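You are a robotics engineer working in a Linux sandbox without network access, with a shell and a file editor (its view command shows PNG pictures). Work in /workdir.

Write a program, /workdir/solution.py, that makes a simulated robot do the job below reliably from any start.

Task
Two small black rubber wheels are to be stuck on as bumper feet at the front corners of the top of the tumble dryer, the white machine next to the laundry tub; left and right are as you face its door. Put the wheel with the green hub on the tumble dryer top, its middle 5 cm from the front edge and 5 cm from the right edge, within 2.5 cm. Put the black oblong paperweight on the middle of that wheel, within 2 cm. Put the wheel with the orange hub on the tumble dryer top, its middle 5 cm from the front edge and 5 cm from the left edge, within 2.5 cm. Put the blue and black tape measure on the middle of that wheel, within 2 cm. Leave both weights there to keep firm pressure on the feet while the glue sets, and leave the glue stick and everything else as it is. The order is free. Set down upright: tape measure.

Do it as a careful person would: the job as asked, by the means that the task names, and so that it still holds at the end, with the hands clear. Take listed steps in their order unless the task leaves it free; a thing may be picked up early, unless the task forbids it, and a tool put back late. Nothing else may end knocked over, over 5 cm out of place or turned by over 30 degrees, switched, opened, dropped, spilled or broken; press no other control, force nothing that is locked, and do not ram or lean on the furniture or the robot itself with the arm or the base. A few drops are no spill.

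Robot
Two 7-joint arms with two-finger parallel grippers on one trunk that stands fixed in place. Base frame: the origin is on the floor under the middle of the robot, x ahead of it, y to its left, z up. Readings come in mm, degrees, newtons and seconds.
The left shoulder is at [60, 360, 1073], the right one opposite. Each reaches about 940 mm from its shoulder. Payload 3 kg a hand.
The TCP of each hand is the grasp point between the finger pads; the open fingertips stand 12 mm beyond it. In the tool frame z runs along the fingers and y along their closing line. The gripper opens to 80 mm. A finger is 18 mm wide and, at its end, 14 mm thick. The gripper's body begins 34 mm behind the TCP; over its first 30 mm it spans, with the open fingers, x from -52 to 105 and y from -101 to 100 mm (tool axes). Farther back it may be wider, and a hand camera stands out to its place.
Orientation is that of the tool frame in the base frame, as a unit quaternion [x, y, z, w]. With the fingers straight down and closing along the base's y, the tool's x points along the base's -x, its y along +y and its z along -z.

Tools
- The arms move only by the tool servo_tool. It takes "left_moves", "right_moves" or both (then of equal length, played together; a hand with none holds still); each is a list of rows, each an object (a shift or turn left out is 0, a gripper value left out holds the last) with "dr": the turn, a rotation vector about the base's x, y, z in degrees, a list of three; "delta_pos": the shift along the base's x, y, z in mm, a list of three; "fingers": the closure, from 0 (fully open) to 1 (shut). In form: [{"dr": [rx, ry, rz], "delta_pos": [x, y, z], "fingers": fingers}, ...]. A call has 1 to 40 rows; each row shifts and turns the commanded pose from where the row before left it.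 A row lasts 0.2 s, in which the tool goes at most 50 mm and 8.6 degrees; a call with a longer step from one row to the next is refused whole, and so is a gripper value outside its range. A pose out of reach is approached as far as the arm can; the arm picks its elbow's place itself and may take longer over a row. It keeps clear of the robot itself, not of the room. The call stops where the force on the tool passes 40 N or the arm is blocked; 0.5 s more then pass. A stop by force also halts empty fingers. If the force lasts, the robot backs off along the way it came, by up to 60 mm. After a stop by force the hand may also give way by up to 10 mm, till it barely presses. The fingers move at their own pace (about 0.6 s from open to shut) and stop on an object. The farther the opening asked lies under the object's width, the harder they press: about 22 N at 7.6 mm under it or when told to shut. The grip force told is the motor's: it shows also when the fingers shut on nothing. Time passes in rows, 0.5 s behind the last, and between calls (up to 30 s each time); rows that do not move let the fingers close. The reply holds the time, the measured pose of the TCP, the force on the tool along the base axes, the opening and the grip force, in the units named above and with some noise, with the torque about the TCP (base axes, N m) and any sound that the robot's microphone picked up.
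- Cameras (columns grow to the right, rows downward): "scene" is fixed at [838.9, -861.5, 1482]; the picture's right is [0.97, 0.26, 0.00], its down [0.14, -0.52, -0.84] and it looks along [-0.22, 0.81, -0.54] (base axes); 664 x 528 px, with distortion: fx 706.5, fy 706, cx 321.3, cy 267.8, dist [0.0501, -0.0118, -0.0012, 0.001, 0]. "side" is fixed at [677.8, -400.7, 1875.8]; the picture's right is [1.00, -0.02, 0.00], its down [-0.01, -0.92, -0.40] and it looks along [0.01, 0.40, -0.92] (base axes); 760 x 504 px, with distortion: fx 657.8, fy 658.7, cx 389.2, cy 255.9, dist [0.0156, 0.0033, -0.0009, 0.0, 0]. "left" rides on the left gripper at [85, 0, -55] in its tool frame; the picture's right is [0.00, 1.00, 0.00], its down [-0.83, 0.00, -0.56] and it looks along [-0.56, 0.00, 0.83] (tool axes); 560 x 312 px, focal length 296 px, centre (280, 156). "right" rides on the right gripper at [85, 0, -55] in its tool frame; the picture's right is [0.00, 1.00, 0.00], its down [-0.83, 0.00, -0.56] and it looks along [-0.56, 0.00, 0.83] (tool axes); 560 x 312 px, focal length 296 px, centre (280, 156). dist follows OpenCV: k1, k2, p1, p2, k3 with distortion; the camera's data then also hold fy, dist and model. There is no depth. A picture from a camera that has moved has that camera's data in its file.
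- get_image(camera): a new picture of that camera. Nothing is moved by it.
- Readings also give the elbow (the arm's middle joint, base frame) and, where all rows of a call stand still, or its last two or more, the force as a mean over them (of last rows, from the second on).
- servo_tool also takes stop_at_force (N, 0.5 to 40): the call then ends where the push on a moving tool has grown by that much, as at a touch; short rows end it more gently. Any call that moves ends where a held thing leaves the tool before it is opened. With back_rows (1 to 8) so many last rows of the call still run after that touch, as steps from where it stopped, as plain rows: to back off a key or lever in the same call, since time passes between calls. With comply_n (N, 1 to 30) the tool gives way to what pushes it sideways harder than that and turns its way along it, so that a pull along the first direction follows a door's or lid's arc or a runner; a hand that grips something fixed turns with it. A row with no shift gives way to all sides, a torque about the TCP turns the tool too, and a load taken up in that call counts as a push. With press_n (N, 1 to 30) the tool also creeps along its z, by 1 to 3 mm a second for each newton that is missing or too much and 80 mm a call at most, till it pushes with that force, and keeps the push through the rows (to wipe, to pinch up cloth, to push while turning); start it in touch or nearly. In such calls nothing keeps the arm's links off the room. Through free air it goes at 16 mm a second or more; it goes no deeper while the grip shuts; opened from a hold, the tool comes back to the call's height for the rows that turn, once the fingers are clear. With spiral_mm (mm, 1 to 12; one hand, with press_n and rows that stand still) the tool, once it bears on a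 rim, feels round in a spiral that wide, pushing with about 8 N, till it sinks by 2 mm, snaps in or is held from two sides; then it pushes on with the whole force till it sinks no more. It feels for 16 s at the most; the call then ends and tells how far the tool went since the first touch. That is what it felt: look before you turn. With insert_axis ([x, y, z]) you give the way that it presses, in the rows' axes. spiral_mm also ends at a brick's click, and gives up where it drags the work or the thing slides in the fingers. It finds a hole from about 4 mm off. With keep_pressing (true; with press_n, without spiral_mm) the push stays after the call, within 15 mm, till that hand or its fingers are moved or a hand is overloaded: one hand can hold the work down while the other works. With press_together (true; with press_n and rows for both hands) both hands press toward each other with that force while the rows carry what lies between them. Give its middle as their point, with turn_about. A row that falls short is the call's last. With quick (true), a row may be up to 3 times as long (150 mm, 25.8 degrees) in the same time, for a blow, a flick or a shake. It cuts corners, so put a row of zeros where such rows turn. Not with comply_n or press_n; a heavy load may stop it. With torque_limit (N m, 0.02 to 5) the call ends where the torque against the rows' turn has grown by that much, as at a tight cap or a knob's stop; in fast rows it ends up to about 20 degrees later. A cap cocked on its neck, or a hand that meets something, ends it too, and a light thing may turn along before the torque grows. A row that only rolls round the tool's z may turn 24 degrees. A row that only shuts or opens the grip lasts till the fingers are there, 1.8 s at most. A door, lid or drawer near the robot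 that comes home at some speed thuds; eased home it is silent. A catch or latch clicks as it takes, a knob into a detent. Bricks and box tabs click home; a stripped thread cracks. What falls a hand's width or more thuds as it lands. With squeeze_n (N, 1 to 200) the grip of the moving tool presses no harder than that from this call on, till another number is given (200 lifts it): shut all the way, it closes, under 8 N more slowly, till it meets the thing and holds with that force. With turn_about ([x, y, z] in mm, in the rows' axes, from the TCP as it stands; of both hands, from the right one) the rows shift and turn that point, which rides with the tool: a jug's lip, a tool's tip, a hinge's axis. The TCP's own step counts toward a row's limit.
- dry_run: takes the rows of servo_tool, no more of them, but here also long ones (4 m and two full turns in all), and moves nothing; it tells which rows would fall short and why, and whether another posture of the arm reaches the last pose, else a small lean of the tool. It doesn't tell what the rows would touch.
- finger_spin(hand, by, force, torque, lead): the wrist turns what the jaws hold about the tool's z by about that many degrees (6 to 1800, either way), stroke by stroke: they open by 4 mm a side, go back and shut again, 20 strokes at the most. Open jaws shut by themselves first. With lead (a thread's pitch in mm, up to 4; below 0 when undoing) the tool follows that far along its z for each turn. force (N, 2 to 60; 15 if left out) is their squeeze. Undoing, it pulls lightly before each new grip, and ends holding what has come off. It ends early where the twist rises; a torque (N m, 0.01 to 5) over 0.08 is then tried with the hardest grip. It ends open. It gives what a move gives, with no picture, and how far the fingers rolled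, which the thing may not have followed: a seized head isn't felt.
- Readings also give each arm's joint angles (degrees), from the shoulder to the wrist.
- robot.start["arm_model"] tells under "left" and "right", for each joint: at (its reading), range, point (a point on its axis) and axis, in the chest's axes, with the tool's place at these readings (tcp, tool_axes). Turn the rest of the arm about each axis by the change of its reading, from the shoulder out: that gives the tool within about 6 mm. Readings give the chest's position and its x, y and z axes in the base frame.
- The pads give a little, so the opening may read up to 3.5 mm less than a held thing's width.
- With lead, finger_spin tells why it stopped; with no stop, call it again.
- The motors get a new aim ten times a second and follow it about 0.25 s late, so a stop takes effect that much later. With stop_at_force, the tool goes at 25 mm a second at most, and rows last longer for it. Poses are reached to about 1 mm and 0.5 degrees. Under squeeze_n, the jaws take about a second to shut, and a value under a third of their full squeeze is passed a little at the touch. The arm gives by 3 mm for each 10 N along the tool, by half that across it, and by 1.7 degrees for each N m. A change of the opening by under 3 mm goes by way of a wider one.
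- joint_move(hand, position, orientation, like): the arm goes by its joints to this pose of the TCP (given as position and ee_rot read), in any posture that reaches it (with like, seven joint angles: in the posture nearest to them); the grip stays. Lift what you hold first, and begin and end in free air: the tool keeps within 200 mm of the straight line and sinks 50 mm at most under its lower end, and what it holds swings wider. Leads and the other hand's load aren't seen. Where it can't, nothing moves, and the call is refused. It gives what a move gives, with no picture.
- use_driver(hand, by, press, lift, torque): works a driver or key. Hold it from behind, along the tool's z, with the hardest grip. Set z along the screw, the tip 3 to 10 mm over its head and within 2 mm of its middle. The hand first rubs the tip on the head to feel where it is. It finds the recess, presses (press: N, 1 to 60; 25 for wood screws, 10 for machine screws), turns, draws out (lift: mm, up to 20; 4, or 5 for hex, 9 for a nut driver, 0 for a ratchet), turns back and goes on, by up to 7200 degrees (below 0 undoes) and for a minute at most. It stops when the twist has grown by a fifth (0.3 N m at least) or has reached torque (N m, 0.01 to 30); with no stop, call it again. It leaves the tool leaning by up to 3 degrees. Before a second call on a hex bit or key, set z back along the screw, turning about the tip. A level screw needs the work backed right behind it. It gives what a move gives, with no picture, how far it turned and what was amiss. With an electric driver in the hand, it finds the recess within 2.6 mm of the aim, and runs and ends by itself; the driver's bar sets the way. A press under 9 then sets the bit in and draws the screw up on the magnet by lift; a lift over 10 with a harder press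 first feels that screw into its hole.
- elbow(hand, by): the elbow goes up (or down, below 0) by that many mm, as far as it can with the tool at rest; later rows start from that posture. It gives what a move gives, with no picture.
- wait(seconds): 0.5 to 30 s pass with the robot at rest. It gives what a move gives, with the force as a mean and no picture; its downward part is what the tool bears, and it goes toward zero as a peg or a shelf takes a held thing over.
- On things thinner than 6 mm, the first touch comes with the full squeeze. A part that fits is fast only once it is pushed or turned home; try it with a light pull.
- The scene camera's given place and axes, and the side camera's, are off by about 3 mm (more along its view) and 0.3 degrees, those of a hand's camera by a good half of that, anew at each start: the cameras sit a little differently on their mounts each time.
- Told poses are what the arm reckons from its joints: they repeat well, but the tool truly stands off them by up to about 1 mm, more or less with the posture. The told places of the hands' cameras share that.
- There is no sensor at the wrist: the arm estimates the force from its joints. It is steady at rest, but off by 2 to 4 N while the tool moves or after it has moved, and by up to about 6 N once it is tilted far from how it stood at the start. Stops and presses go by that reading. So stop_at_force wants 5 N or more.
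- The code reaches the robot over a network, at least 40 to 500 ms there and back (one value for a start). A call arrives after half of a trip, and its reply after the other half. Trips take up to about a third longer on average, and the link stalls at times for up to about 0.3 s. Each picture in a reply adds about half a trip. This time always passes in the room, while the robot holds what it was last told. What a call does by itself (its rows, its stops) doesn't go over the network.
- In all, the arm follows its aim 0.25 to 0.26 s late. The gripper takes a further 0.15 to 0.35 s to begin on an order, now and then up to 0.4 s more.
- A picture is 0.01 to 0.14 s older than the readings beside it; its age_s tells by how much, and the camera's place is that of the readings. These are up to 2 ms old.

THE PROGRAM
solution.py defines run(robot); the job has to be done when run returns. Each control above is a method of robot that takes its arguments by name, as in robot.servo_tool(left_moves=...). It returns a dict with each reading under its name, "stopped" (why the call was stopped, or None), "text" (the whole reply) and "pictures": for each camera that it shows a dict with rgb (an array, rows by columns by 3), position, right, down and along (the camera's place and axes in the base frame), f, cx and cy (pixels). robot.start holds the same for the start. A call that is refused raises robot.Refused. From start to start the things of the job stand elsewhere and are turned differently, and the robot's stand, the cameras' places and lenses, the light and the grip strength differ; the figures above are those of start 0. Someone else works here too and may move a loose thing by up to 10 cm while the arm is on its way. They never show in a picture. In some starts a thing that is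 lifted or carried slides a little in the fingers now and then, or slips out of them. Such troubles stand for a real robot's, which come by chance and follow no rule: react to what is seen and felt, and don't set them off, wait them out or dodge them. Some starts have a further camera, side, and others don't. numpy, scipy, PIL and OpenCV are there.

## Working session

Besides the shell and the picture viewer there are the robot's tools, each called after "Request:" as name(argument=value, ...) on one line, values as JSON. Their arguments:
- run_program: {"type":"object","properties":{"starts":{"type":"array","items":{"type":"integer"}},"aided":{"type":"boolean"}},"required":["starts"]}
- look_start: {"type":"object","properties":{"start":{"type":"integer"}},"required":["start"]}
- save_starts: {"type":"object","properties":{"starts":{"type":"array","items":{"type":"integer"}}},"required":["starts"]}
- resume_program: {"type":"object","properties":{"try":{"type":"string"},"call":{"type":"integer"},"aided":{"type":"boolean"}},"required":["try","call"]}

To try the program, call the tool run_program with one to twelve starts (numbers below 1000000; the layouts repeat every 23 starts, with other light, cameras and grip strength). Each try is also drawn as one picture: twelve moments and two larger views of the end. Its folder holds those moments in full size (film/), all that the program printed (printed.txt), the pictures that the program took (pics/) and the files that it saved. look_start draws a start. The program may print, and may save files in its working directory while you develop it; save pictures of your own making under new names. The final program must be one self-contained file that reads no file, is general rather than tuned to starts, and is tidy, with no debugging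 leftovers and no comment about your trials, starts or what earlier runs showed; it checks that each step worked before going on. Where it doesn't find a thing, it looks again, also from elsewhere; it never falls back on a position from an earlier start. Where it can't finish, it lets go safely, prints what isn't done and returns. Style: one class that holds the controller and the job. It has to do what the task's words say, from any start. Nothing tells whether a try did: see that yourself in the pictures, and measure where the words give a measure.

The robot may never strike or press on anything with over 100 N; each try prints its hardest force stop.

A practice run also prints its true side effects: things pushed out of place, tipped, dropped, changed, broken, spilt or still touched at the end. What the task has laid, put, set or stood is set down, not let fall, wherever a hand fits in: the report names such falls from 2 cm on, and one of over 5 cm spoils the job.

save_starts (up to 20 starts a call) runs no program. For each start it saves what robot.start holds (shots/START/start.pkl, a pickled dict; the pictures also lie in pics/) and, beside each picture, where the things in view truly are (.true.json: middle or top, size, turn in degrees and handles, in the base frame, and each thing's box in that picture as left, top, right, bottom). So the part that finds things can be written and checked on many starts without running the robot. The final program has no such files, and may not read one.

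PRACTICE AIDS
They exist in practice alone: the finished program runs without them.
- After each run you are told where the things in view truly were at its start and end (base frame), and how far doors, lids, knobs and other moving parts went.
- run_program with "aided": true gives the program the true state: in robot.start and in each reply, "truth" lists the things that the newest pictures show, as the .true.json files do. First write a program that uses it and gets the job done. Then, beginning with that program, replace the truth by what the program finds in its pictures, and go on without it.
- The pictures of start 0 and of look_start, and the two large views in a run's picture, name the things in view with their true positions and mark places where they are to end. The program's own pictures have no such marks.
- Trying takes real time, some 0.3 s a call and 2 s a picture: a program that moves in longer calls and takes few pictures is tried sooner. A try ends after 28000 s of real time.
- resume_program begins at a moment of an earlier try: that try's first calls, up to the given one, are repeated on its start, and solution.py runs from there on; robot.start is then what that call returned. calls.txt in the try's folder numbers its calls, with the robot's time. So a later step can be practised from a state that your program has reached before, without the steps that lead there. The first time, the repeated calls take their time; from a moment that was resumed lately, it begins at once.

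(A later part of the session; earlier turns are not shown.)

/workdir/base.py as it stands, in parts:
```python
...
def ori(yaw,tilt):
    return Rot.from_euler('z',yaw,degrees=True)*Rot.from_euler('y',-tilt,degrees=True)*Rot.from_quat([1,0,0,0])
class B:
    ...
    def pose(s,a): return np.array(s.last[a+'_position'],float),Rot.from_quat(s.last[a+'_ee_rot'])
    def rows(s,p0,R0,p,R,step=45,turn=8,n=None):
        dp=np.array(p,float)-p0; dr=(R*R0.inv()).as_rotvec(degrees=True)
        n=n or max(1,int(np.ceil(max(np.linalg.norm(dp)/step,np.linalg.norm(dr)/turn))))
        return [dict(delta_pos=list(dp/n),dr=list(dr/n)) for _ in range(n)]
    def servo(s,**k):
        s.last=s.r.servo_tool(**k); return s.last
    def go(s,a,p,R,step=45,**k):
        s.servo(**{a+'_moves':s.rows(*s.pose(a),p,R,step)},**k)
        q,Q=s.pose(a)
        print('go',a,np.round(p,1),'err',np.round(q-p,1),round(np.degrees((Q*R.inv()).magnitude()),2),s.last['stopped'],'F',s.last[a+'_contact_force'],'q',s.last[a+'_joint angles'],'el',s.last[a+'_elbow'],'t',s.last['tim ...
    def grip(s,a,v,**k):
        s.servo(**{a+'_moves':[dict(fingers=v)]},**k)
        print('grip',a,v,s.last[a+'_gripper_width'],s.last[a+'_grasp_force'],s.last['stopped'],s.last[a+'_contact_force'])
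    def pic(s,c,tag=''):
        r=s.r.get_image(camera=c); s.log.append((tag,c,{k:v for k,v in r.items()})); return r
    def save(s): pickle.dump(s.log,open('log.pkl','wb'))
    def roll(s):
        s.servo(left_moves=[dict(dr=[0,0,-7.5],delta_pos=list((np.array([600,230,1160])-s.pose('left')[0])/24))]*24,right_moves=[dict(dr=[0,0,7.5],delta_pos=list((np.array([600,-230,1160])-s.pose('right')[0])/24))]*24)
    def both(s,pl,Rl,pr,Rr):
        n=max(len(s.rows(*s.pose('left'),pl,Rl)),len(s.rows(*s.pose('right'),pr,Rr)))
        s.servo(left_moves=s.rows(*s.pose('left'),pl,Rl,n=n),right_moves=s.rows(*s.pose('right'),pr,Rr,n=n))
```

View /workdir/v/a.png

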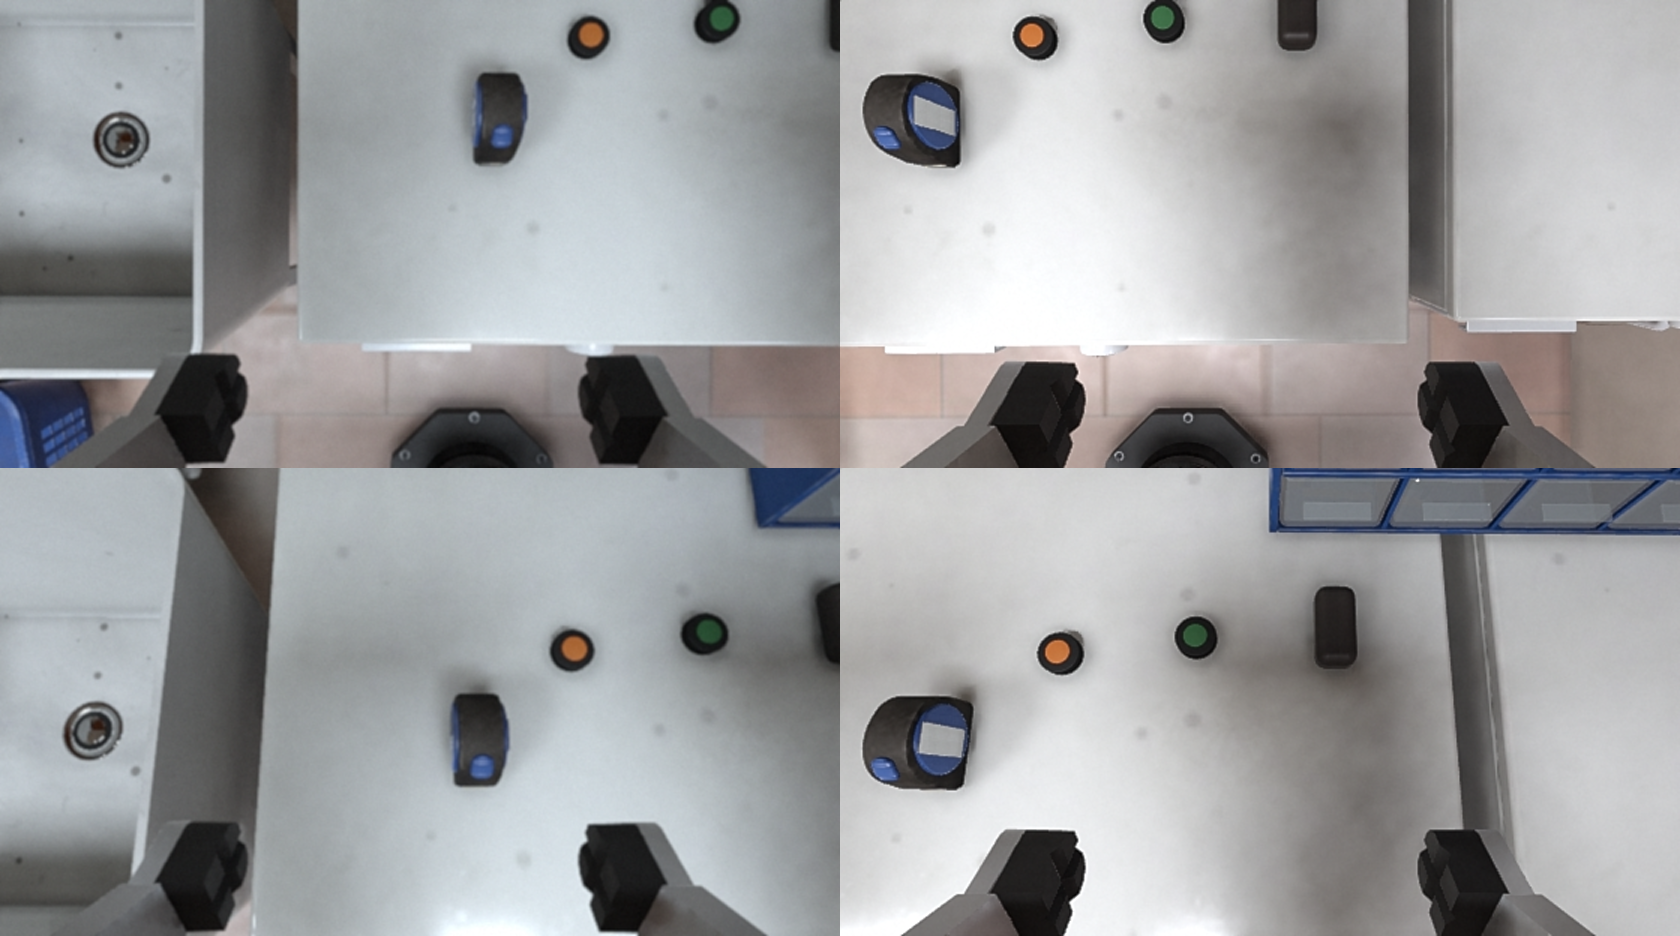

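```bash
cd /workdir; cat base.py > solution.py; cat >> solution.py <<'E'
def need(p,sy,az):
    S=np.array([60,sy,1073.]);p=np.array(p)
    for th in range(0,75):
        t=np.radians(th);z=np.array([np.sin(t)*np.cos(az),np.sin(t)*np.sin(az),-np.cos(t)])
        d=p-207*z-S;a=d@z;b=np.sqrt(d@d-a*a);m=np.hypot(a,b-88)
        if m<712: return th
    return 45
def run(robot):
    b=B(robot)
    try: job(b)
    finally: b.save()
def job(b):
    b.roll()
    b.both([680,150,1160],ori(0,34),[680,-200,1160],ori(0,34))
    T=b.pic('left','s1')['truth']+b.pic('right','s1')['truth']
    b.both([740,130,1160],ori(0,50),[740,-170,1160],ori(0,50))
    T+=b.pic('left','s2')['truth']+b.pic('right','s2')['truth']
    top=[t for t in T if t['name']=='tumble dryer top'][0]['top']
    def near(T,name,p): 
        c=[t for t in T if t['name']==name]
        return min(c,key=lambda t:np.linalg.norm(np.array(t['centre'][:2])-p[:2]))
    b.both([560,380,1150],ori(0,30),[560,-380,1150],ori(0,30))
    for a,sg,wt in (('right',-1,'paperweight'),('left',1,'tape measure')):
        goal=np.array([top[0]-233,top[1]+sg*250,850.])
        for name in ('toy wheel',wt):
            t=near(T,name,np.array([800,sg*2000.])); 
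            H={'toy wheel':16,'paperweight':18,'tape measure':42}[name]
            for k in range(2):
                p=np.array(t['centre'][:2]+[850+H]); 
                yaw=np.degrees(np.arctan2(p[1]-sg*360,p[0]-60)) if name=='toy wheel' else (t['yaw']+90)%180-90
                R=ori(yaw,max(25,need(p,sg*360,np.radians(yaw))))
                if k==0:
                    b.go(a,np.r_[p[:2],1020]-[40,0,0],R)
                b.go(a,p+[-40,0,80],R)
                r=b.pic(a,'pre '+name); t2=near(r['truth'],name,p); print(name,t['centre'],t2['centre'],t2['yaw']); t=t2
            b.go(a,p+[0,0,40],R); b.go(a,p,R,step=15)
            r=b.pic(a,'at '+name); print('  at',near(r['truth'],name,p))
            b.grip(a,1.0); 
            r=b.pic(a,'grip '+name); print('  gr',near(r['truth'],name,p))
            b.go(a,p+[0,0,85],R,step=25)
            r=b.pic(a,'lift '+name); print('  li',near(r['truth'],name,p),b.last[a+'_gripper_width'],b.last[a+'_grasp_force'])
            q=goal+[0,0,H+(0 if name=='toy wheel' else 12)]
            b.go(a,np.r_[q[:2],p[2]+85],R,step=35)
            b.go(a,q+[0,0,10],R,step=25)
            r=b.pic(a,'over '+name); print('  ov',near(r['truth'],name,q),b.last[a+'_gripper_width'],b.last[a+'_grasp_force'])
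            b.go(a,q-[0,0,8],R,step=2,stop_at_force=6)
            r=b.pic(a,'down '+name); print('  dn',near(r['truth'],name,q))
            b.grip(a,0.0)
            b.go(a,q+[-40,0,90],R,step=25)
            r=b.pic(a,'after '+name); print('  af',near(r['truth'],name,q))
            b.go(a,q+[-40,0,160],R)
        b.go(a,[560,sg*380,1150],ori(0,30))
    b.pic('scene','end')
E
cat > p.sh <<'E'
#!/bin/bash
sed "s/'size': [^]]*], //; s/'foot_top_z.*}/}/" $1/printed.txt | cut -c1-${2:-220}
E
chmod +x p.sh
```

```text
(no output)
```

Request:
run_program(starts=[0,10,19], aided=true)

```text
start 0: the program ran to its end; ended at 94 s after 95 calls; force stops 0; side effects: none; picture: runs/004_start0/film.png
truly, at the start (base frame, mm): toy wheel middle [735.0, -86.0, 856.0], turned -21.0 degrees; tumble dryer top top [903.0, -40.0, 850.0], turned -90.0 degrees; paperweight middle [915.0, -253.0, 864.0], turned -180.0 degrees; toy wheel middle [712.0, 25.0, 856.0], turned 114.0 degrees; tape measure middle [779.0, 103.0, 883.0], turned 180.0 degrees; tumble dryer water tank middle [686.0, 148.0, 768.0], slid to 0.0 (shut 0.0, open 200.0); tumble dryer start button middle [612.0, -295.0, 760.0], slid to -0.0 (shut 0.0, open 2.0); tumble dryer program dial middle [604.0, -35.0, 776.0], turned to -0.0 degrees (shut 0.0, open 315.0); tumble dryer power button middle [612.0, -190.0, 760.0], slid to -0.0 (shut 0.0, open 2.0)
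truly, at the end (base frame, mm): toy wheel middle [670.0, -290.0, 856.0], turned -21.0 degrees; tumble dryer top top [903.0, -40.0, 850.0], turned -90.0 degrees; paperweight middle [670.0, -289.0, 876.0], turned 180.0 degrees; toy wheel middle [669.0, 211.0, 856.0], turned 114.0 degrees; tape measure middle [782.0, 102.0, 883.0], turned 179.0 degrees; washing machine soap drawer middle [715.0, -494.0, 770.0], slid to 0.0 (shut 0.0, open 200.0); tumble dryer power button middle [612.0, -190.0, 760.0], slid to -0.0 (shut 0.0, open 2.0)
truly, parts that move: tumble dryer water tank slides from 0 (shut) to 200 (open) mm: 0 at the start, 0 to 0 on the way, 0 at the end; tumble dryer start button slides from 0 (shut) to 2 (open) mm: -0 at the start, -0 to -0 on the way, -0 at the end; tumble dryer program dial turns from 0 (shut) to 315 (open) degrees: -0 at the start, -0 to -0 on the way, -0 at the end; tumble dryer power button slides from 0 (shut) to 2 (open) mm: -0 at the start, -0 to -0 on the way, -0 at the end; top left pocket finds cabinet drawer slides from 0 (shut) to 125 (open) mm: 0 at the start, 0 to 0 on the way, 0 at the end; second left pocket finds cabinet drawer slides from 0 (shut) to 125 (open) mm: 0 at the start, 0 to 0 on the way, 0 at the end; top second pocket finds cabinet drawer slides from 0 (shut) to 125 (open) mm: 0 at the start, 0 to 0 on the way, 0 at the end; second second pocket finds cabinet drawer slides from 0 (shut) to 125 (open) mm: 0 at the start, 0 to 0 on the way, 0 at the end
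0] 180.0
go left [781. 103. 932.] err [-0.3 -0.3  0.2] 0.29 None F [1.5, 1.8, -0.8] q [4.0, 39.5, 19.1, 91.1, -37.3, 31.7, -134.8] el [318.0, 315.0, 1267.0] t 78.4
go left [781. 103. 892.] err [0.7 0.6 0. ] 0.23 None F [1.5, 0.9, -0.7] q [5.4, 43.2, 16.9, 90.6, -39.8, 28.2, -132.4] el [330.9, 311.0, 1249.2] t 79.6
  at {'name': 'tape measure', 'centre': [781.0, 103.0, 883.0], 'size': [72.0, 32.0, 67.0], 'yaw': 180.0, 'tilt': 1, 'foot_top_z': [850.0, 917.0]}
grip left 1.0 31.9 22.4 None [1.3, 1.1, -0.5]
  gr {'name': 'tape measure', 'centre': [781.0, 103.0, 883.0], 'size': [72.0, 32.0, 67.0], 'yaw': 180.0, 'tilt': 1, 'foot_top_z': [850.0, 917.0]}
go left [781. 103. 977.] err [-0.3  0.4  0.2] 0.26 None F [0.9, 1.3, -2.0] q [2.9, 35.8, 21.1, 90.7, -35.2, 35.9, -136.8] el [304.9, 318.1, 1284.0] t 82.9
  li {'name': 'tape measure', 'centre': [782.0, 102.0, 883.0], 'size': [72.0, 32.0, 67.0], 'yaw': 179.0, 'tilt': 1, 'foot_top_z': [850.0, 917.0]} 0.0 17.7
go left [670. 210. 977.] err [ 111.  -105.9    0.6] 0.27 stopped in row 1 (left hand): the held thing left the tool; the commanded pose is now the measured one F [2.1, 2.3, -1.4] q [2.8, 35.8, 21.1, 90.7, -35.2, 35.9, -136.8] el [304.9, 318.1, 1284.0] t 83.8
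go left [670. 210. 914.] err [-0.8 -1.4  0.1] 0.04 None F [1.2, 0.8, -2.0] q [-5.2, 20.9, 16.6, 124.3, -42.7, 14.3, -131.3] el [248.1, 353.0, 1340.0] t 85.8
  ov {'name': 'tape measure', 'centre': [782.0, 102.0, 883.0], 'size': [72.0, 32.0, 67.0], 'yaw': 179.0, 'tilt': 1, 'foot_top_z': [850.0, 917.0]} 0.0 16.9
go left [670. 210. 896.] err [ 0.2 -0.1 -0.9] 0.18 None F [2.0, 3.5, -0.8] q [-3.5, 23.3, 14.3, 123.5, -45.7, 12.8, -128.6] el [259.0, 352.1, 1331.0] t 88.4
  dn {'name': 'tape measure', 'centre': [782.0, 102.0, 883.0], 'size': [72.0, 32.0, 67.0], 'yaw': 179.0, 'tilt': 1, 'foot_top_z': [850.0, 917.0]}
grip left 0.0 79.9 0.1 None [1.9, 3.5, -1.4]
go left [630. 210. 994.] err [ 0.  -0.3 -0.2] 0.12 None F [1.8, 1.3, -1.5] q [-12.5, 5.7, 26.5, 132.8, -25.0, 19.3, -144.8] el [170.1, 347.2, 1379.8] t 91.6
  af {'name': 'tape measure', 'centre': [782.0, 102.0, 883.0], 'size': [72.0, 32.0, 67.0], 'yaw': 179.0, 'tilt': 1, 'foot_top_z': [850.0, 917.0]}
go left [ 630.  210. 1064.] err [-0.3  0.3  1.2] 0.21 None F [1.0, 0.8, -1.5] q [-13.0, -2.1, 28.2, 130.0, -11.3, 28.1, -155.8] el [128.2, 335.9, 1391.0] t 92.7
go left [ 560  380 1150] err [ 0.5  0.2 -0.5] 0.52 None F [2.2, 0.2, -1.7] q [-9.8, -24.8, 7.1, 143.2, 8.1, 31.2, -188.4] el [4.1, 340.0, 1393.9] t 94.3

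start 10: the program ran to its end; ended at 133 s after 95 calls; force stops 0; side effects: none; picture: runs/004_start10/film.png
truly, at the start (base frame, mm): toy wheel middle [589.0, -109.0, 856.0], turned 50.0 degrees; tumble dryer top top [853.0, -40.0, 850.0], turned -90.0 degrees; paperweight middle [787.0, -280.0, 864.0], turned -180.0 degrees; toy wheel middle [594.0, 25.0, 856.0], turned 45.0 degrees; tape measure middle [723.0, -9.0, 883.0], turned 180.0 degrees; tumble dryer start button middle [562.0, -295.0, 760.0], slid to -0.0 (shut 0.0, open 2.0); tumble dryer power button middle [562.0, -190.0, 760.0], slid to -0.0 (shut 0.0, open 2.0); tumble dryer water tank middle [636.0, 148.0, 768.0], slid to 0.0 (shut 0.0, open 200.0); washing machine soap drawer middle [665.0, -494.0, 770.0], slid to 0.0 (shut 0.0, open 200.0); glue stick middle [867.0, -40.0, 898.0], turned 90.0 degrees; tumble dryer program dial middle [554.0, -35.0, 776.0], turned to -0.0 degrees (shut 0.0, open 315.0)
truly, at the end (base frame, mm): toy wheel middle [620.0, -291.0, 856.0], turned 49.0 degrees; tumble dryer top top [853.0, -40.0, 850.0], turned -90.0 degrees; paperweight middle [620.0, -290.0, 876.0], turned 180.0 degrees; toy wheel middle [619.0, 210.0, 856.0], turned 45.0 degrees; tape measure middle [620.0, 210.0, 895.0], turned 180.0 degrees; washing machine soap drawer middle [665.0, -494.0, 770.0], slid to 0.0 (shut 0.0, open 200.0)
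truly, parts that move: tumble dryer start button slides from 0 (shut) to 2 (open) mm: -0 at the start, -0 to -0 on the way, -0 at the end; tumble dryer power button slides from 0 (shut) to 2 (open) mm: -0 at the start, -0 to -0 on the way, -0 at the end; tumble dryer water tank slides from 0 (shut) to 200 (open) mm: 0 at the start, 0 to 0 on the way, 0 at the end; washing machine soap drawer slides from 0 (shut) to 200 (open) mm: 0 at the start, 0 to 0 on the way, 0 at the end; tumble dryer program dial turns from 0 (shut) to 315 (open) degrees: -0 at the start, -0 to -0 on the way, -0 at the end; top left pocket finds cabinet drawer slides from 0 (shut) to 125 (open) mm: 0 at the start, 0 to 0 on the way, 0 at the end; second left pocket finds cabinet drawer slides from 0 (shut) to 125 (open) mm: 0 at the start, 0 to 0 on the way, 0 at the end; top second pocket finds cabinet drawer slides from 0 (shut) to 125 (open) mm: 0 at the start, 0 to 0 on the way, 0 at the end
 [-108.6, -50.9, 130.2, 91.6, 37.8, 34.2, -167.7] el [209.0, 116.0, 1230.9] t 108.9
go left [723.  -9. 892.] err [0.9 0.4 0. ] 0.17 None F [1.7, -2.1, 0.7] q [-110.8, -54.2, 133.2, 90.9, 39.8, 31.0, -168.5] el [219.0, 110.9, 1212.1] t 110.5
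  at {'name': 'tape measure', 'centre': [723.0, -9.0, 883.0], 'size': [72.0, 32.0, 67.0], 'yaw': 180.0, 'tilt': 1, 'foot_top_z': [850.0, 917.0]}
grip left 1.0 32.0 22.4 None [2.3, -3.5, 0.9]
  gr {'name': 'tape measure', 'centre': [723.0, -8.0, 883.0], 'size': [72.0, 32.0, 67.0], 'yaw': 180.0, 'tilt': 1, 'foot_top_z': [850.0, 917.0]}
go left [723.  -9. 977.] err [-0.2  0.4 -0.6] 0.17 None F [3.0, -0.5, -1.9] q [-107.1, -47.7, 127.1, 91.0, 35.2, 38.3, -166.8] el [202.0, 123.9, 1249.0] t 116.1
  li {'name': 'tape measure', 'centre': [722.0, -9.0, 968.0], 'size': [72.0, 32.0, 67.0], 'yaw': 180.0, 'tilt': 1, 'foot_top_z': [934.0, 1002.0]} 32.0 22.2
go left [620. 210. 977.] err [-0.4 -0.5 -0.2] 0.12 None F [3.3, -2.7, -2.0] q [-90.3, -19.4, 108.7, 134.7, 30.8, 17.5, -184.7] el [139.0, 230.0, 1362.0] t 118.9
go left [620. 210. 914.] err [1.  0.6 0.7] 0.49 None F [1.2, -3.3, -2.1] q [-108.6, -23.8, 129.8, 133.7, 44.8, 10.2, -195.5] el [175.8, 214.0, 1341.0] t 120.5
  ov {'name': 'tape measure', 'centre': [619.0, 210.0, 906.0], 'size': [72.0, 32.0, 67.0], 'yaw': 180.0, 'tilt': 1, 'foot_top_z': [872.0, 939.0]} 32.0 21.9
go left [620. 210. 896.] err [0.1 0.5 8.1] 0.17 stopped in row 7 (left hand): the force on the tool changed by as much as was asked; the commanded pose now lies on the row's line, as far along as the tool got F [2.9, -1.2, -1.4] q [-110.4, -25.0, 132.1, 133.4, 46.0, 9.3, -196.2] el [181.0, 209.0, 1335.9] t 123.5
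  dn {'name': 'tape measure', 'centre': [619.0, 210.0, 896.0], 'size': [72.0, 32.0, 67.0], 'yaw': 180.0, 'tilt': 0, 'foot_top_z': [862.0, 929.0]}
grip left 0.0 80.0 0.0 None [2.9, -0.6, 0.9]
go left [580. 210. 994.] err [ 0.1 -0.5 -1. ] 0.12 None F [2.5, -0.8, -1.0] q [-66.1, -18.5, 86.3, 141.7, 28.7, 17.9, -181.9] el [97.1, 240.0, 1373.9] t 127.7
  af {'name': 'tape measure', 'centre': [620.0, 210.0, 895.0], 'size': [72.0, 32.0, 67.0], 'yaw': 180.0, 'tilt': 0, 'foot_top_z': [861.0, 929.0]}
go left [ 580.  210. 1064.] err [-0.7 -0.5  1.5] 0.32 None F [2.6, -2.0, 0.1] q [-51.6, -25.9, 68.4, 137.9, 31.8, 30.8, -184.6] el [52.1, 226.1, 1370.9] t 129.6
go left [ 560  380 1150] err [ 0.5 -0.1 -1.2] 0.26 None F [2.6, -2.3, -0.8] q [-32.4, -27.6, 28.6, 141.9, 25.4, 34.7, -200.4] el [11.9, 283.0, 1387.1] t 132.3

start 19: the program ran to its end; ended at 95 s after 95 calls; force stops 0; side effects: none; picture: runs/004_start19/film.png
truly, at the start (base frame, mm): toy wheel middle [658.0, -60.0, 856.0], turned -16.0 degrees; tumble dryer top top [903.0, 10.0, 850.0], turned -90.0 degrees; paperweight middle [769.0, -212.0, 864.0], turned -180.0 degrees; toy wheel middle [672.0, 104.0, 856.0], turned -126.0 degrees; tape measure middle [850.0, 134.0, 883.0], turned 180.0 degrees; tumble dryer water tank middle [686.0, 199.0, 768.0], slid to 0.0 (shut 0.0, open 200.0); tumble dryer program dial middle [604.0, 15.0, 776.0], turned to -0.0 degrees (shut 0.0, open 315.0); tumble dryer start button middle [612.0, -245.0, 760.0], slid to -0.0 (shut 0.0, open 2.0); tumble dryer power button middle [612.0, -140.0, 760.0], slid to -0.0 (shut 0.0, open 2.0); glue stick middle [921.0, 10.0, 898.0], turned 90.0 degrees
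truly, at the end (base frame, mm): toy wheel middle [671.0, -241.0, 856.0], turned -16.0 degrees; tumble dryer top top [903.0, 10.0, 850.0], turned -90.0 degrees; paperweight middle [670.0, -240.0, 876.0], turned 180.0 degrees; toy wheel middle [669.0, 261.0, 856.0], turned -125.0 degrees; tape measure middle [851.0, 132.0, 883.0], turned -180.0 degrees; washing machine soap drawer middle [715.0, -444.0, 770.0], slid to 0.0 (shut 0.0, open 200.0); tumble dryer water tank middle [686.0, 199.0, 768.0], slid to 0.0 (shut 0.0, open 200.0)
truly, parts that move: tumble dryer water tank slides from 0 (shut) to 200 (open) mm: 0 at the start, 0 to 0 on the way, 0 at the end; tumble dryer program dial turns from 0 (shut) to 315 (open) degrees: -0 at the start, -0 to -0 on the way, -0 at the end; tumble dryer start button slides from 0 (shut) to 2 (open) mm: -0 at the start, -0 to -0 on the way, -0 at the end; tumble dryer power button slides from 0 (shut) to 2 (open) mm: -0 at the start, -0 to -0 on the way, -0 at the end; top left pocket finds cabinet drawer slides from 0 (shut) to 125 (open) mm: 0 at the start, 0 to 0 on the way, 0 at the end; top second pocket finds cabinet drawer slides from 0 (shut) to 125 (open) mm: 0 at the start, 0 to 0 on the way, 0 at the end; second left pocket finds cabinet drawer slides from 0 (shut) to 125 (open) mm: 0 at the start, 0 to 0 on the way, 0 at the end; second second pocket finds cabinet drawer slides from 0 (shut) to 125 (open) mm: 0 at the start, 0 to 0 on the way, 0 at the end
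4. 932.] err [ 0.  -0.4  0.6] 0.24 None F [-1.0, 1.0, -1.4] q [2.0, 50.4, 21.0, 72.9, -35.9, 38.5, -143.1] el [351.0, 320.0, 1215.0] t 78.4
go left [850. 134. 892.] err [ 0.1  0.3 -1. ] 0.47 None F [0.4, -0.1, -0.9] q [2.6, 53.9, 19.6, 72.7, -37.4, 35.1, -142.1] el [359.9, 319.1, 1195.9] t 79.6
  at {'name': 'tape measure', 'centre': [850.0, 134.0, 883.0], 'size': [72.0, 32.0, 67.0], 'yaw': 180.0, 'tilt': 1, 'foot_top_z': [850.0, 917.0]}
grip left 1.0 32.1 23.8 None [1.5, -1.0, -1.0]
  gr {'name': 'tape measure', 'centre': [850.0, 134.0, 883.0], 'size': [72.0, 32.0, 67.0], 'yaw': 180.0, 'tilt': 1, 'foot_top_z': [850.0, 917.0]}
go left [850. 134. 977.] err [-0.4  0.  -0.5] 0.31 None F [0.4, 0.0, -1.5] q [1.0, 47.3, 22.9, 72.2, -34.0, 42.5, -145.1] el [342.9, 323.0, 1232.2] t 82.9
  li {'name': 'tape measure', 'centre': [851.0, 132.0, 883.0], 'size': [72.0, 32.0, 67.0], 'yaw': -180.0, 'tilt': 1, 'foot_top_z': [850.0, 917.0]} 0.0 18.7
go left [670. 260. 977.] err [ 1.797e+02 -1.255e+02 -1.000e-01] 0.31 stopped in row 1 (left hand): the held thing left the tool; the commanded pose is now the measured one F [-0.2, 0.1, -0.2] q [1.0, 47.3, 22.9, 72.1, -34.0, 42.5, -145.1] el [342.9, 323.0, 1232.2] t 83.8
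go left [670. 260. 914.] err [-1.1 -0.4 -0.5] 0.12 None F [0.4, 0.1, 0.2] q [-13.2, 20.0, 19.3, 126.8, -41.7, 12.1, -137.1] el [243.0, 375.1, 1342.8] t 86.4
  ov {'name': 'tape measure', 'centre': [851.0, 132.0, 883.0], 'size': [72.0, 32.0, 67.0], 'yaw': -180.0, 'tilt': 1, 'foot_top_z': [850.0, 917.0]} 0.0 19.0
go left [670. 260. 896.] err [ 1.3 -0.5  0.6] 0.21 None F [-0.3, 0.5, -0.5] q [-11.2, 22.3, 16.8, 125.7, -44.7, 10.9, -134.4] el [254.1, 373.9, 1334.9] t 89.0
  dn {'name': 'tape measure', 'centre': [851.0, 132.0, 883.0], 'size': [72.0, 32.0, 67.0], 'yaw': -180.0, 'tilt': 1, 'foot_top_z': [850.0, 917.0]}
grip left 0.0 79.5 0.0 None [-0.6, 1.1, -0.4]
go left [630. 260. 994.] err [-0.6 -0.3 -0.5] 0.24 None F [0.1, 0.2, -1.8] q [-23.2, 4.0, 32.1, 135.7, -19.6, 16.8, -154.2] el [161.9, 355.9, 1382.8] t 92.2
  af {'name': 'tape measure', 'centre': [851.0, 132.0, 883.0], 'size': [72.0, 32.0, 67.0], 'yaw': -180.0, 'tilt': 1, 'foot_top_z': [850.0, 917.0]}
go left [ 630.  260. 1064.] err [0.5 0.9 0.8] 0.24 None F [0.8, 0.6, -0.6] q [-22.8, -4.4, 32.9, 132.7, -4.2, 26.4, -166.2] el [119.1, 336.2, 1393.1] t 93.4
go left [ 560  380 1150] err [-0.4  0.  -0.3] 0.31 None F [2.1, 1.4, -1.6] q [-17.4, -25.3, 14.4, 142.5, 14.0, 32.9, -192.7] el [6.0, 322.0, 1393.1] t 94.8
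```

```bash
cd /workdir; for s in 0 10 19; do echo == $s; ./p.sh runs/004_start$s 400| grep -v "^go" | sed "s/{'name': //; s/'centre': //; s/'yaw': //; s/'tilt': //" | tr '\n' ';' | sed 's/; *\(toy wheel\|paperweight\|tape measure\) \[/\n\1 [/g' | sed "s/'toy wheel', //g; s/'paperweight', //g; s/'tape measure', //g; s/\.0//g"; echo; done; grep "^go" runs/004_start10/printed.txt | sed -n '22,45p' | cut -c1-230 | sed 's/stopped.*got//'
cat > sheet.py <<'E'
import pickle,sys,cv2,numpy as np
def sheet(run,sel,out,cols=4,sc=0.85):
    L=pickle.load(open(run+'/log.pkl','rb'));ims=[]
    for i,(tag,c,r) in enumerate(L):
        if c in('left','right') and sel(i,tag):
            im=cv2.resize(r['pictures'][c]['rgb'][:,:,::-1],None,fx=sc,fy=sc,interpolation=cv2.INTER_AREA).copy()
            cv2.putText(im,f'{i} {tag}',(5,18),0,0.55,(0,0,255),1);ims.append(im)
    while len(ims)%cols: ims.append(ims[0]*0)
    cv2.imwrite(out,np.vstack([np.hstack(ims[i:i+cols]) for i in range(0,len(ims),cols)]))
E
python3 -c "
from sheet import *
sheet('runs/004_start10',lambda i,t:t.split()[0] in('at','lift','over','after'),'v/a.png')"
```

```text
== 0
toy wheel [735, -86, 856] [735, -86, 856] -21
toy wheel [735, -86, 856] [735, -86, 856] -21;  at [735, -86, 856], -21, 0, };grip right 1 35 22 None [-0.8, 1.2, -0.6];  gr [735, -86, 856], -21, 0, };  li [734, -86, 941], -21, 0, } 35 22.3;  ov [670, -290, 866], -21, 0, } 35 21.8;  dn [670, -290, 856], -21, 0, };grip right 0 79.6 0 None [-0.9, 2.2, -0.7];  af [670, -290, 856], -21, 0, }
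paperweight [915, -253, 864] [915, -253, 864] -180
paperweight [915, -253, 864] [915, -253, 864] -180;  at [915, -253, 864], -180, 0, };grip right 1 35 22.1 None [-0.2, 1.9, -1.5];  gr [915, -252, 864], -180, 0, };  li [915, -254, 948], 180, 0, } 35 22.4;  ov [671, -289, 884], -180, 0, } 35 21.8;  dn [671, -289, 876], 180, 0, };grip right 0 80.1 0.1 None [-2.3, 0.1, -0.2];  af [670, -289, 876], 180, 0, }
toy wheel [712, 25, 856] [712, 25, 856] 114
toy wheel [712, 25, 856] [712, 25, 856] 114;  at [712, 25, 856], 114, 0, };grip left 1 34.8 21.9 None [1.6, -0.1, -1.6];  gr [713, 26, 856], 114, 0, };  li [711, 25, 941], 114, 0, } 34.8 21.9;  ov [670, 211, 867], 113, 0, } 34.8 22.6;  dn [669, 211, 856], 114, 0, };grip left 0 79.9 0 None [1.1, 0.2, -0.2];  af [669, 211, 856], 114, 0, }
tape measure [779, 103, 883] [781, 103, 883] 180
tape measure [781, 103, 883] [781, 103, 883] 180;  at [781, 103, 883], 180, 1, };grip left 1 31.9 22.4 None [1.3, 1.1, -0.5];  gr [781, 103, 883], 180, 1, };  li [782, 102, 883], 179, 1, } 0 17.7;  ov [782, 102, 883], 179, 1, } 0 16.9;  dn [782, 102, 883], 179, 1, };grip left 0 79.9 0.1 None [1.9, 3.5, -1.4];  af [782, 102, 883], 179, 1, };
== 10
toy wheel [589, -109, 856] [589, -109, 856] 50
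toy wheel [589, -109, 856] [589, -109, 856] 50;  at [589, -109, 856], 50, 0, };grip right 1 34.7 21.8 None [-0.7, -1.3, -0.2];  gr [589, -109, 856], 50, 0, };  li [589, -109, 941], 50, 0, } 34.7 22.3;  ov [620, -290, 866], 50, 0, } 34.7 22.1;  dn [620, -290, 856], 50, 0, };grip right 0 79.6 0.1 None [-2.4, -2.8, 0];  af [620, -290, 856], 50, 0, }
paperweight [787, -280, 864] [787, -280, 864] -180
paperweight [787, -280, 864] [787, -280, 864] -180;  at [787, -280, 864], -180, 0, };grip right 1 34.7 21.6 None [-2.2, -2.1, -0.4];  gr [787, -280, 864], -180, 0, };  li [787, -280, 949], -180, 0, } 34.7 22.2;  ov [621, -290, 886], -180, 0, } 34.7 21.6;  dn [620, -289, 876], -180, 0, };grip right 0 80 0 None [-0.5, -1.2, -1.2];  af [620, -290, 876], 180, 0, }
toy wheel [594, 25, 856] [594, 25, 856] 45
toy wheel [594, 25, 856] [594, 25, 856] 45;  at [594, 25, 856], 45, 0, };grip left 1 34.7 22.3 None [1.8, -2.4, 0];  gr [594, 25, 856], 45, 0, };  li [594, 26, 943], 45, 1, } 34.7 21.7;  ov [619, 212, 867], 45, 0, } 34.7 21.9;  dn [619, 211, 856], 45, 0, };grip left 0 79.6 0 None [0, -1.9, 1.5];  af [619, 210, 856], 45, 0, }
tape measure [723, -9, 883] [723, -9, 883] 180
tape measure [723, -9, 883] [723, -9, 883] 180;  at [723, -9, 883], 180, 1, };grip left 1 32 22.4 None [2.3, -3.5, 0.9];  gr [723, -8, 883], 180, 1, };  li [722, -9, 968], 180, 1, } 32 22.2;  ov [619, 210, 906], 180, 1, } 32 21.9;  dn [619, 210, 896], 180, 0, };grip left 0 80 0 None [2.9, -0.6, 0.9];  af [620, 210, 895], 180, 0, };
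== 19
toy wheel [658, -60, 856] [658, -60, 856] -16
toy wheel [658, -60, 856] [658, -60, 856] -16;  at [658, -60, 856], -16, 0, };grip right 1 34.9 23.4 None [-0.2, 1.5, -1.5];  gr [658, -60, 856], -16, 0, };  li [659, -61, 942], -16, 1, } 34.9 23.7;  ov [671, -242, 866], -16, 0, } 34.9 24.1;  dn [671, -241, 856], -16, 0, };grip right 0 79.9 0.1 None [-1.2, 1, -0.3];  af [671, -241, 856], -16, 0, }
paperweight [769, -212, 864] [769, -212, 864] -180
paperweight [769, -212, 864] [769, -212, 864] -180;  at [769, -212, 864], -180, 0, };grip right 1 34.9 23.7 None [-1.6, 2, -0.2];  gr [769, -213, 864], -180, 0, };  li [768, -213, 949], -180, 0, } 34.9 24.3;  ov [669, -241, 887], 180, 0, } 34.9 23.8;  dn [670, -240, 876], 180, 0, };grip right 0 79.7 0.1 None [-0.5, 1.3, 0.3];  af [670, -240, 876], 180, 0, }
toy wheel [672, 104, 856] [672, 104, 856] -126
toy wheel [672, 104, 856] [672, 104, 856] -126;  at [672, 104, 856], -126, 0, };grip left 1 34.6 24.2 None [-0.3, 0.6, -1.7];  gr [672, 105, 856], -125, 0, };  li [671, 104, 942], -125, 0, } 34.6 23.7;  ov [669, 261, 866], -125, 0, } 34.6 24.3;  dn [669, 261, 856], -125, 0, };grip left 0 79.9 0.1 None [1.1, 0.6, -0.9];  af [669, 261, 856], -125, 0, }
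tape measure [850, 134, 883] [850, 134, 883] 180
tape measure [850, 134, 883] [850, 134, 883] 180;  at [850, 134, 883], 180, 1, };grip left 1 32.1 23.8 None [1.5, -1, -1];  gr [850, 134, 883], 180, 1, };  li [851, 132, 883], -180, 1, } 0 18.7;  ov [851, 132, 883], -180, 1, } 0 19;  dn [851, 132, 883], -180, 1, };grip left 0 79.5 0 None [-0.6, 1.1, -0.4];  af [851, 132, 883], -180, 1, };
go right [ 580. -290. 1040.] err [ 0.   0.1 -0.5] 0.17 None F [-0.6, -2.5, -0.6] q [-35.5, -14.2, 44.8, 144.0, 14.7, 21.9, -181.7] el [77.0, -300.9, 1393.9] t 69.8
go right [ 560 -380 1150] err [-0.5 -0.4  0.4] 0.25 None F [-1.4, -2.6, 0.1] q [-30.1, -27.4, 26.5, 142.0, 23.7, 34.6, -199.3] el [9.2, -287.9, 1388.0] t 71.6
go left [ 554.   25. 1020.] err [ 0.4  0.  -0.1] 0.13 None F [1.6, -2.1, 0.7] q [30.1, 3.2, 3.9, 131.8, -3.0, 20.0, -175.6] el [144.1, 304.8, 1384.0] t 74.4
go left [554.  25. 946.] err [0.  0.1 0.8] 0.17 None F [1.8, -1.3, 1.2] q [30.2, 11.5, 3.2, 133.9, -6.8, 9.6, -172.4] el [182.1, 284.2, 1365.9] t 75.7
go left [554.  25. 946.] err [ 0.1  0.3 -0.6] 0.17 None F [1.3, -1.7, 1.5] q [30.2, 11.6, 3.2, 133.9, -6.8, 9.5, -172.4] el [182.1, 282.9, 1366.0] t 77.3
go left [594.  25. 906.] err [-1.  -0.6  0.5] 0.28 None F [1.7, -1.1, -0.2] q [28.0, 20.9, 3.4, 127.0, -7.1, 7.3, -174.0] el [225.0, 266.9, 1339.0] t 79.2
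go left [594.  25. 866.] err [ 0.5 -0.2  0. ] 0.41 None F [1.2, -2.0, 1.1] q [29.0, 26.4, 1.9, 126.1, -8.9, 2.6, -172.4] el [246.0, 253.9, 1318.8] t 80.7
go left [594.  25. 951.] err [-0.4  0.3  0.5] 0.51 None F [1.3, -1.0, 0.4] q [23.1, 15.6, 8.4, 127.2, -6.7, 12.1, -175.1] el [205.1, 285.1, 1356.0] t 85.7
go left [620. 210. 951.] err [ 0.8 -1.1 -0.3] 0.28 None F [1.3, -0.1, 0.2] q [-14.1, 10.0, 29.4, 136.0, 12.2, 11.8, -209.5] el [192.1, 350.7, 1372.1] t 89.2
go left [620. 210. 876.] err [-0.4  1.3  0.1] 0.28 None F [0.9, -1.1, -0.1] q [-15.2, 21.6, 27.4, 136.3, -7.1, 1.4, -196.4] el [248.0, 372.0, 1340.1] t 91.4
go left [620. 210. 858.] err [-0.4  0.8  7.1] 0.28  F [1.6, -2.7, 1.1]
go left [580. 210. 956.] err [-0.3 -0.2 -0.5] 0.27 None F [0.8, -1.2, 0.0] q [-60.4, 10.6, 73.8, 144.0, -7.5, 9.6, -194.3] el [169.0, 391.2, 1379.0] t 98.7
go left [ 580.  210. 1026.] err [0.2 0.1 0.2] 0.37 None F [0.9, -2.0, 1.0] q [-95.9, 16.3, 109.7, 141.0, -18.5, 21.6, -184.7] el [130.9, 429.9, 1384.0] t 100.8
go left [ 683.   -9. 1020.] err [-0.2  0.1 -0.9] 0.44 None F [1.4, -0.4, 1.2] q [-97.6, -41.1, 120.3, 98.5, 32.0, 39.8, -164.7] el [162.1, 132.1, 1283.9] t 103.2
go left [683.  -9. 972.] err [-0.5  0.5  1.1] 0.17 None F [0.8, -1.3, 1.7] q [-99.7, -43.7, 124.3, 100.4, 34.9, 34.6, -166.2] el [170.0, 123.3, 1269.0] t 104.5
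go left [683.  -9. 972.] err [ 0.6 -0.3  0.3] 0.48 None F [2.2, -1.9, 2.0] q [-100.1, -43.7, 124.8, 100.3, 35.3, 34.2, -166.5] el [171.0, 123.9, 1269.0] t 106.3
go left [723.  -9. 932.] err [-1.4 -1.3 -0.6] 0.17 None F [1.2, -1.1, 0.6] q [-108.6, -50.9, 130.2, 91.6, 37.8, 34.2, -167.7] el [209.0, 116.0, 1230.9] t 108.9
go left [723.  -9. 892.] err [0.9 0.4 0. ] 0.17 None F [1.7, -2.1, 0.7] q [-110.8, -54.2, 133.2, 90.9, 39.8, 31.0, -168.5] el [219.0, 110.9, 1212.1] t 110.5
go left [723.  -9. 977.] err [-0.2  0.4 -0.6] 0.17 None F [3.0, -0.5, -1.9] q [-107.1, -47.7, 127.1, 91.0, 35.2, 38.3, -166.8] el [202.0, 123.9, 1249.0] t 116.1
go left [620. 210. 977.] err [-0.4 -0.5 -0.2] 0.12 None F [3.3, -2.7, -2.0] q [-90.3, -19.4, 108.7, 134.7, 30.8, 17.5, -184.7] el [139.0, 230.0, 1362.0] t 118.9
go left [620. 210. 914.] err [1.  0.6 0.7] 0.49 None F [1.2, -3.3, -2.1] q [-108.6, -23.8, 129.8, 133.7, 44.8, 10.2, -195.5] el [175.8, 214.0, 1341.0] t 120.5
go left [620. 210. 896.] err [0.1 0.5 8.1] 0.17  F [2.9, -1.2, -1.4] q
go left [580. 210. 994.] err [ 0.1 -0.5 -1. ] 0.12 None F [2.5, -0.8, -1.0] q [-66.1, -18.5, 86.3, 141.7, 28.7, 17.9, -181.9] el [97.1, 240.0, 1373.9] t 127.7
go left [ 580.  210. 1064.] err [-0.7 -0.5  1.5] 0.32 None F [2.6, -2.0, 0.1] q [-51.6, -25.9, 68.4, 137.9, 31.8, 30.8, -184.6] el [52.1, 226.1, 1370.9] t 129.6
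```

View /workdir/v/a.png

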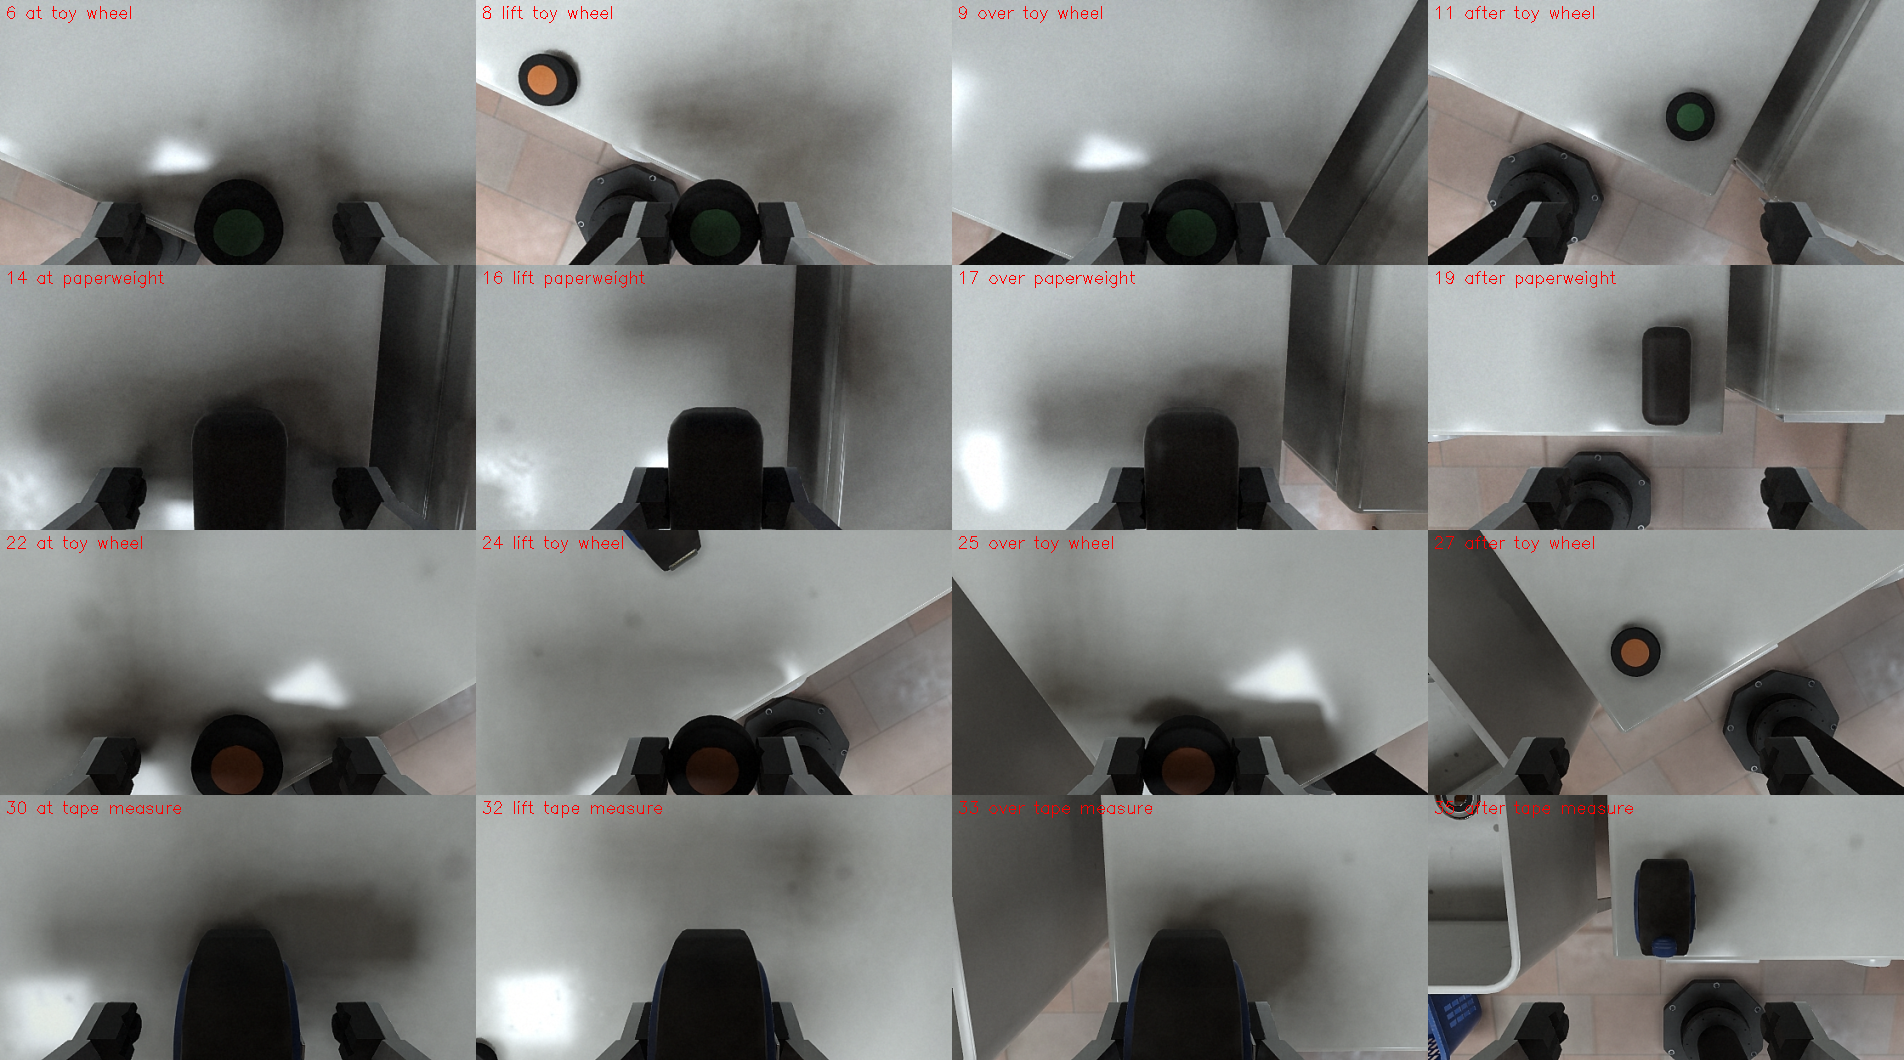

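```bash
cd /workdir; cat base.py > solution.py; cat >> solution.py <<'E'
def run(robot):
    b=B(robot)
    try: job(b)
    finally: b.save()
def job(b):
    b.roll()
    b.both([680,150,1160],ori(0,34),[600,-300,1160],ori(0,20))
    def tape(tag,c='left'):
        t=[t for t in b.pic(c,tag)['truth'] if t['name']=='tape measure'][0]
        print('   ',tag,t['centre'],t['yaw'],t['tilt'],b.last['left_gripper_width'],b.last['left_grasp_force'],b.last['left_contact_force']); return t
    t=tape('s'); a='left'
    p=np.array(t['centre'])
    for off,yaw,tilt in (([-40,-70,60],0,25),([-40,70,60],0,25),([-100,0,40],0,50),([0,0,70],0,10)):
        b.go(a,p+off+[0,0,40],ori(yaw,tilt));b.go(a,p+off,ori(yaw,tilt)); tape('shape')
    for H,tilt,dx,step in ((42,25,0,22),(42,25,0,22),(42,25,0,5),(38,25,0,22),(42,10,0,22),(42,25,0,22),(42,25,0,22)):
        t=tape('pre'); p=np.array(t['centre'][:2]+[850+H])+[dx,0,0]; R=ori((t['yaw']+90)%180-90,tilt)
        b.servo(left_moves=b.rows(*b.pose(a),p+[0,0,50],R)); b.servo(left_moves=b.rows(*b.pose(a),p,R,20))
        b.grip(a,1.0); print(H,tilt,dx,step)
        for z in (22,44):
            b.servo(left_moves=b.rows(*b.pose(a),p+[0,0,z],R,step)); tape('lift'); print(b.last['stopped'])
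        b.servo(left_moves=b.rows(*b.pose(a),p+[0,0,3],R,20))
        b.grip(a,0.0)
        b.servo(left_moves=b.rows(*b.pose(a),p+[-30,0,70],R))
E
```

```text
(no output)
```

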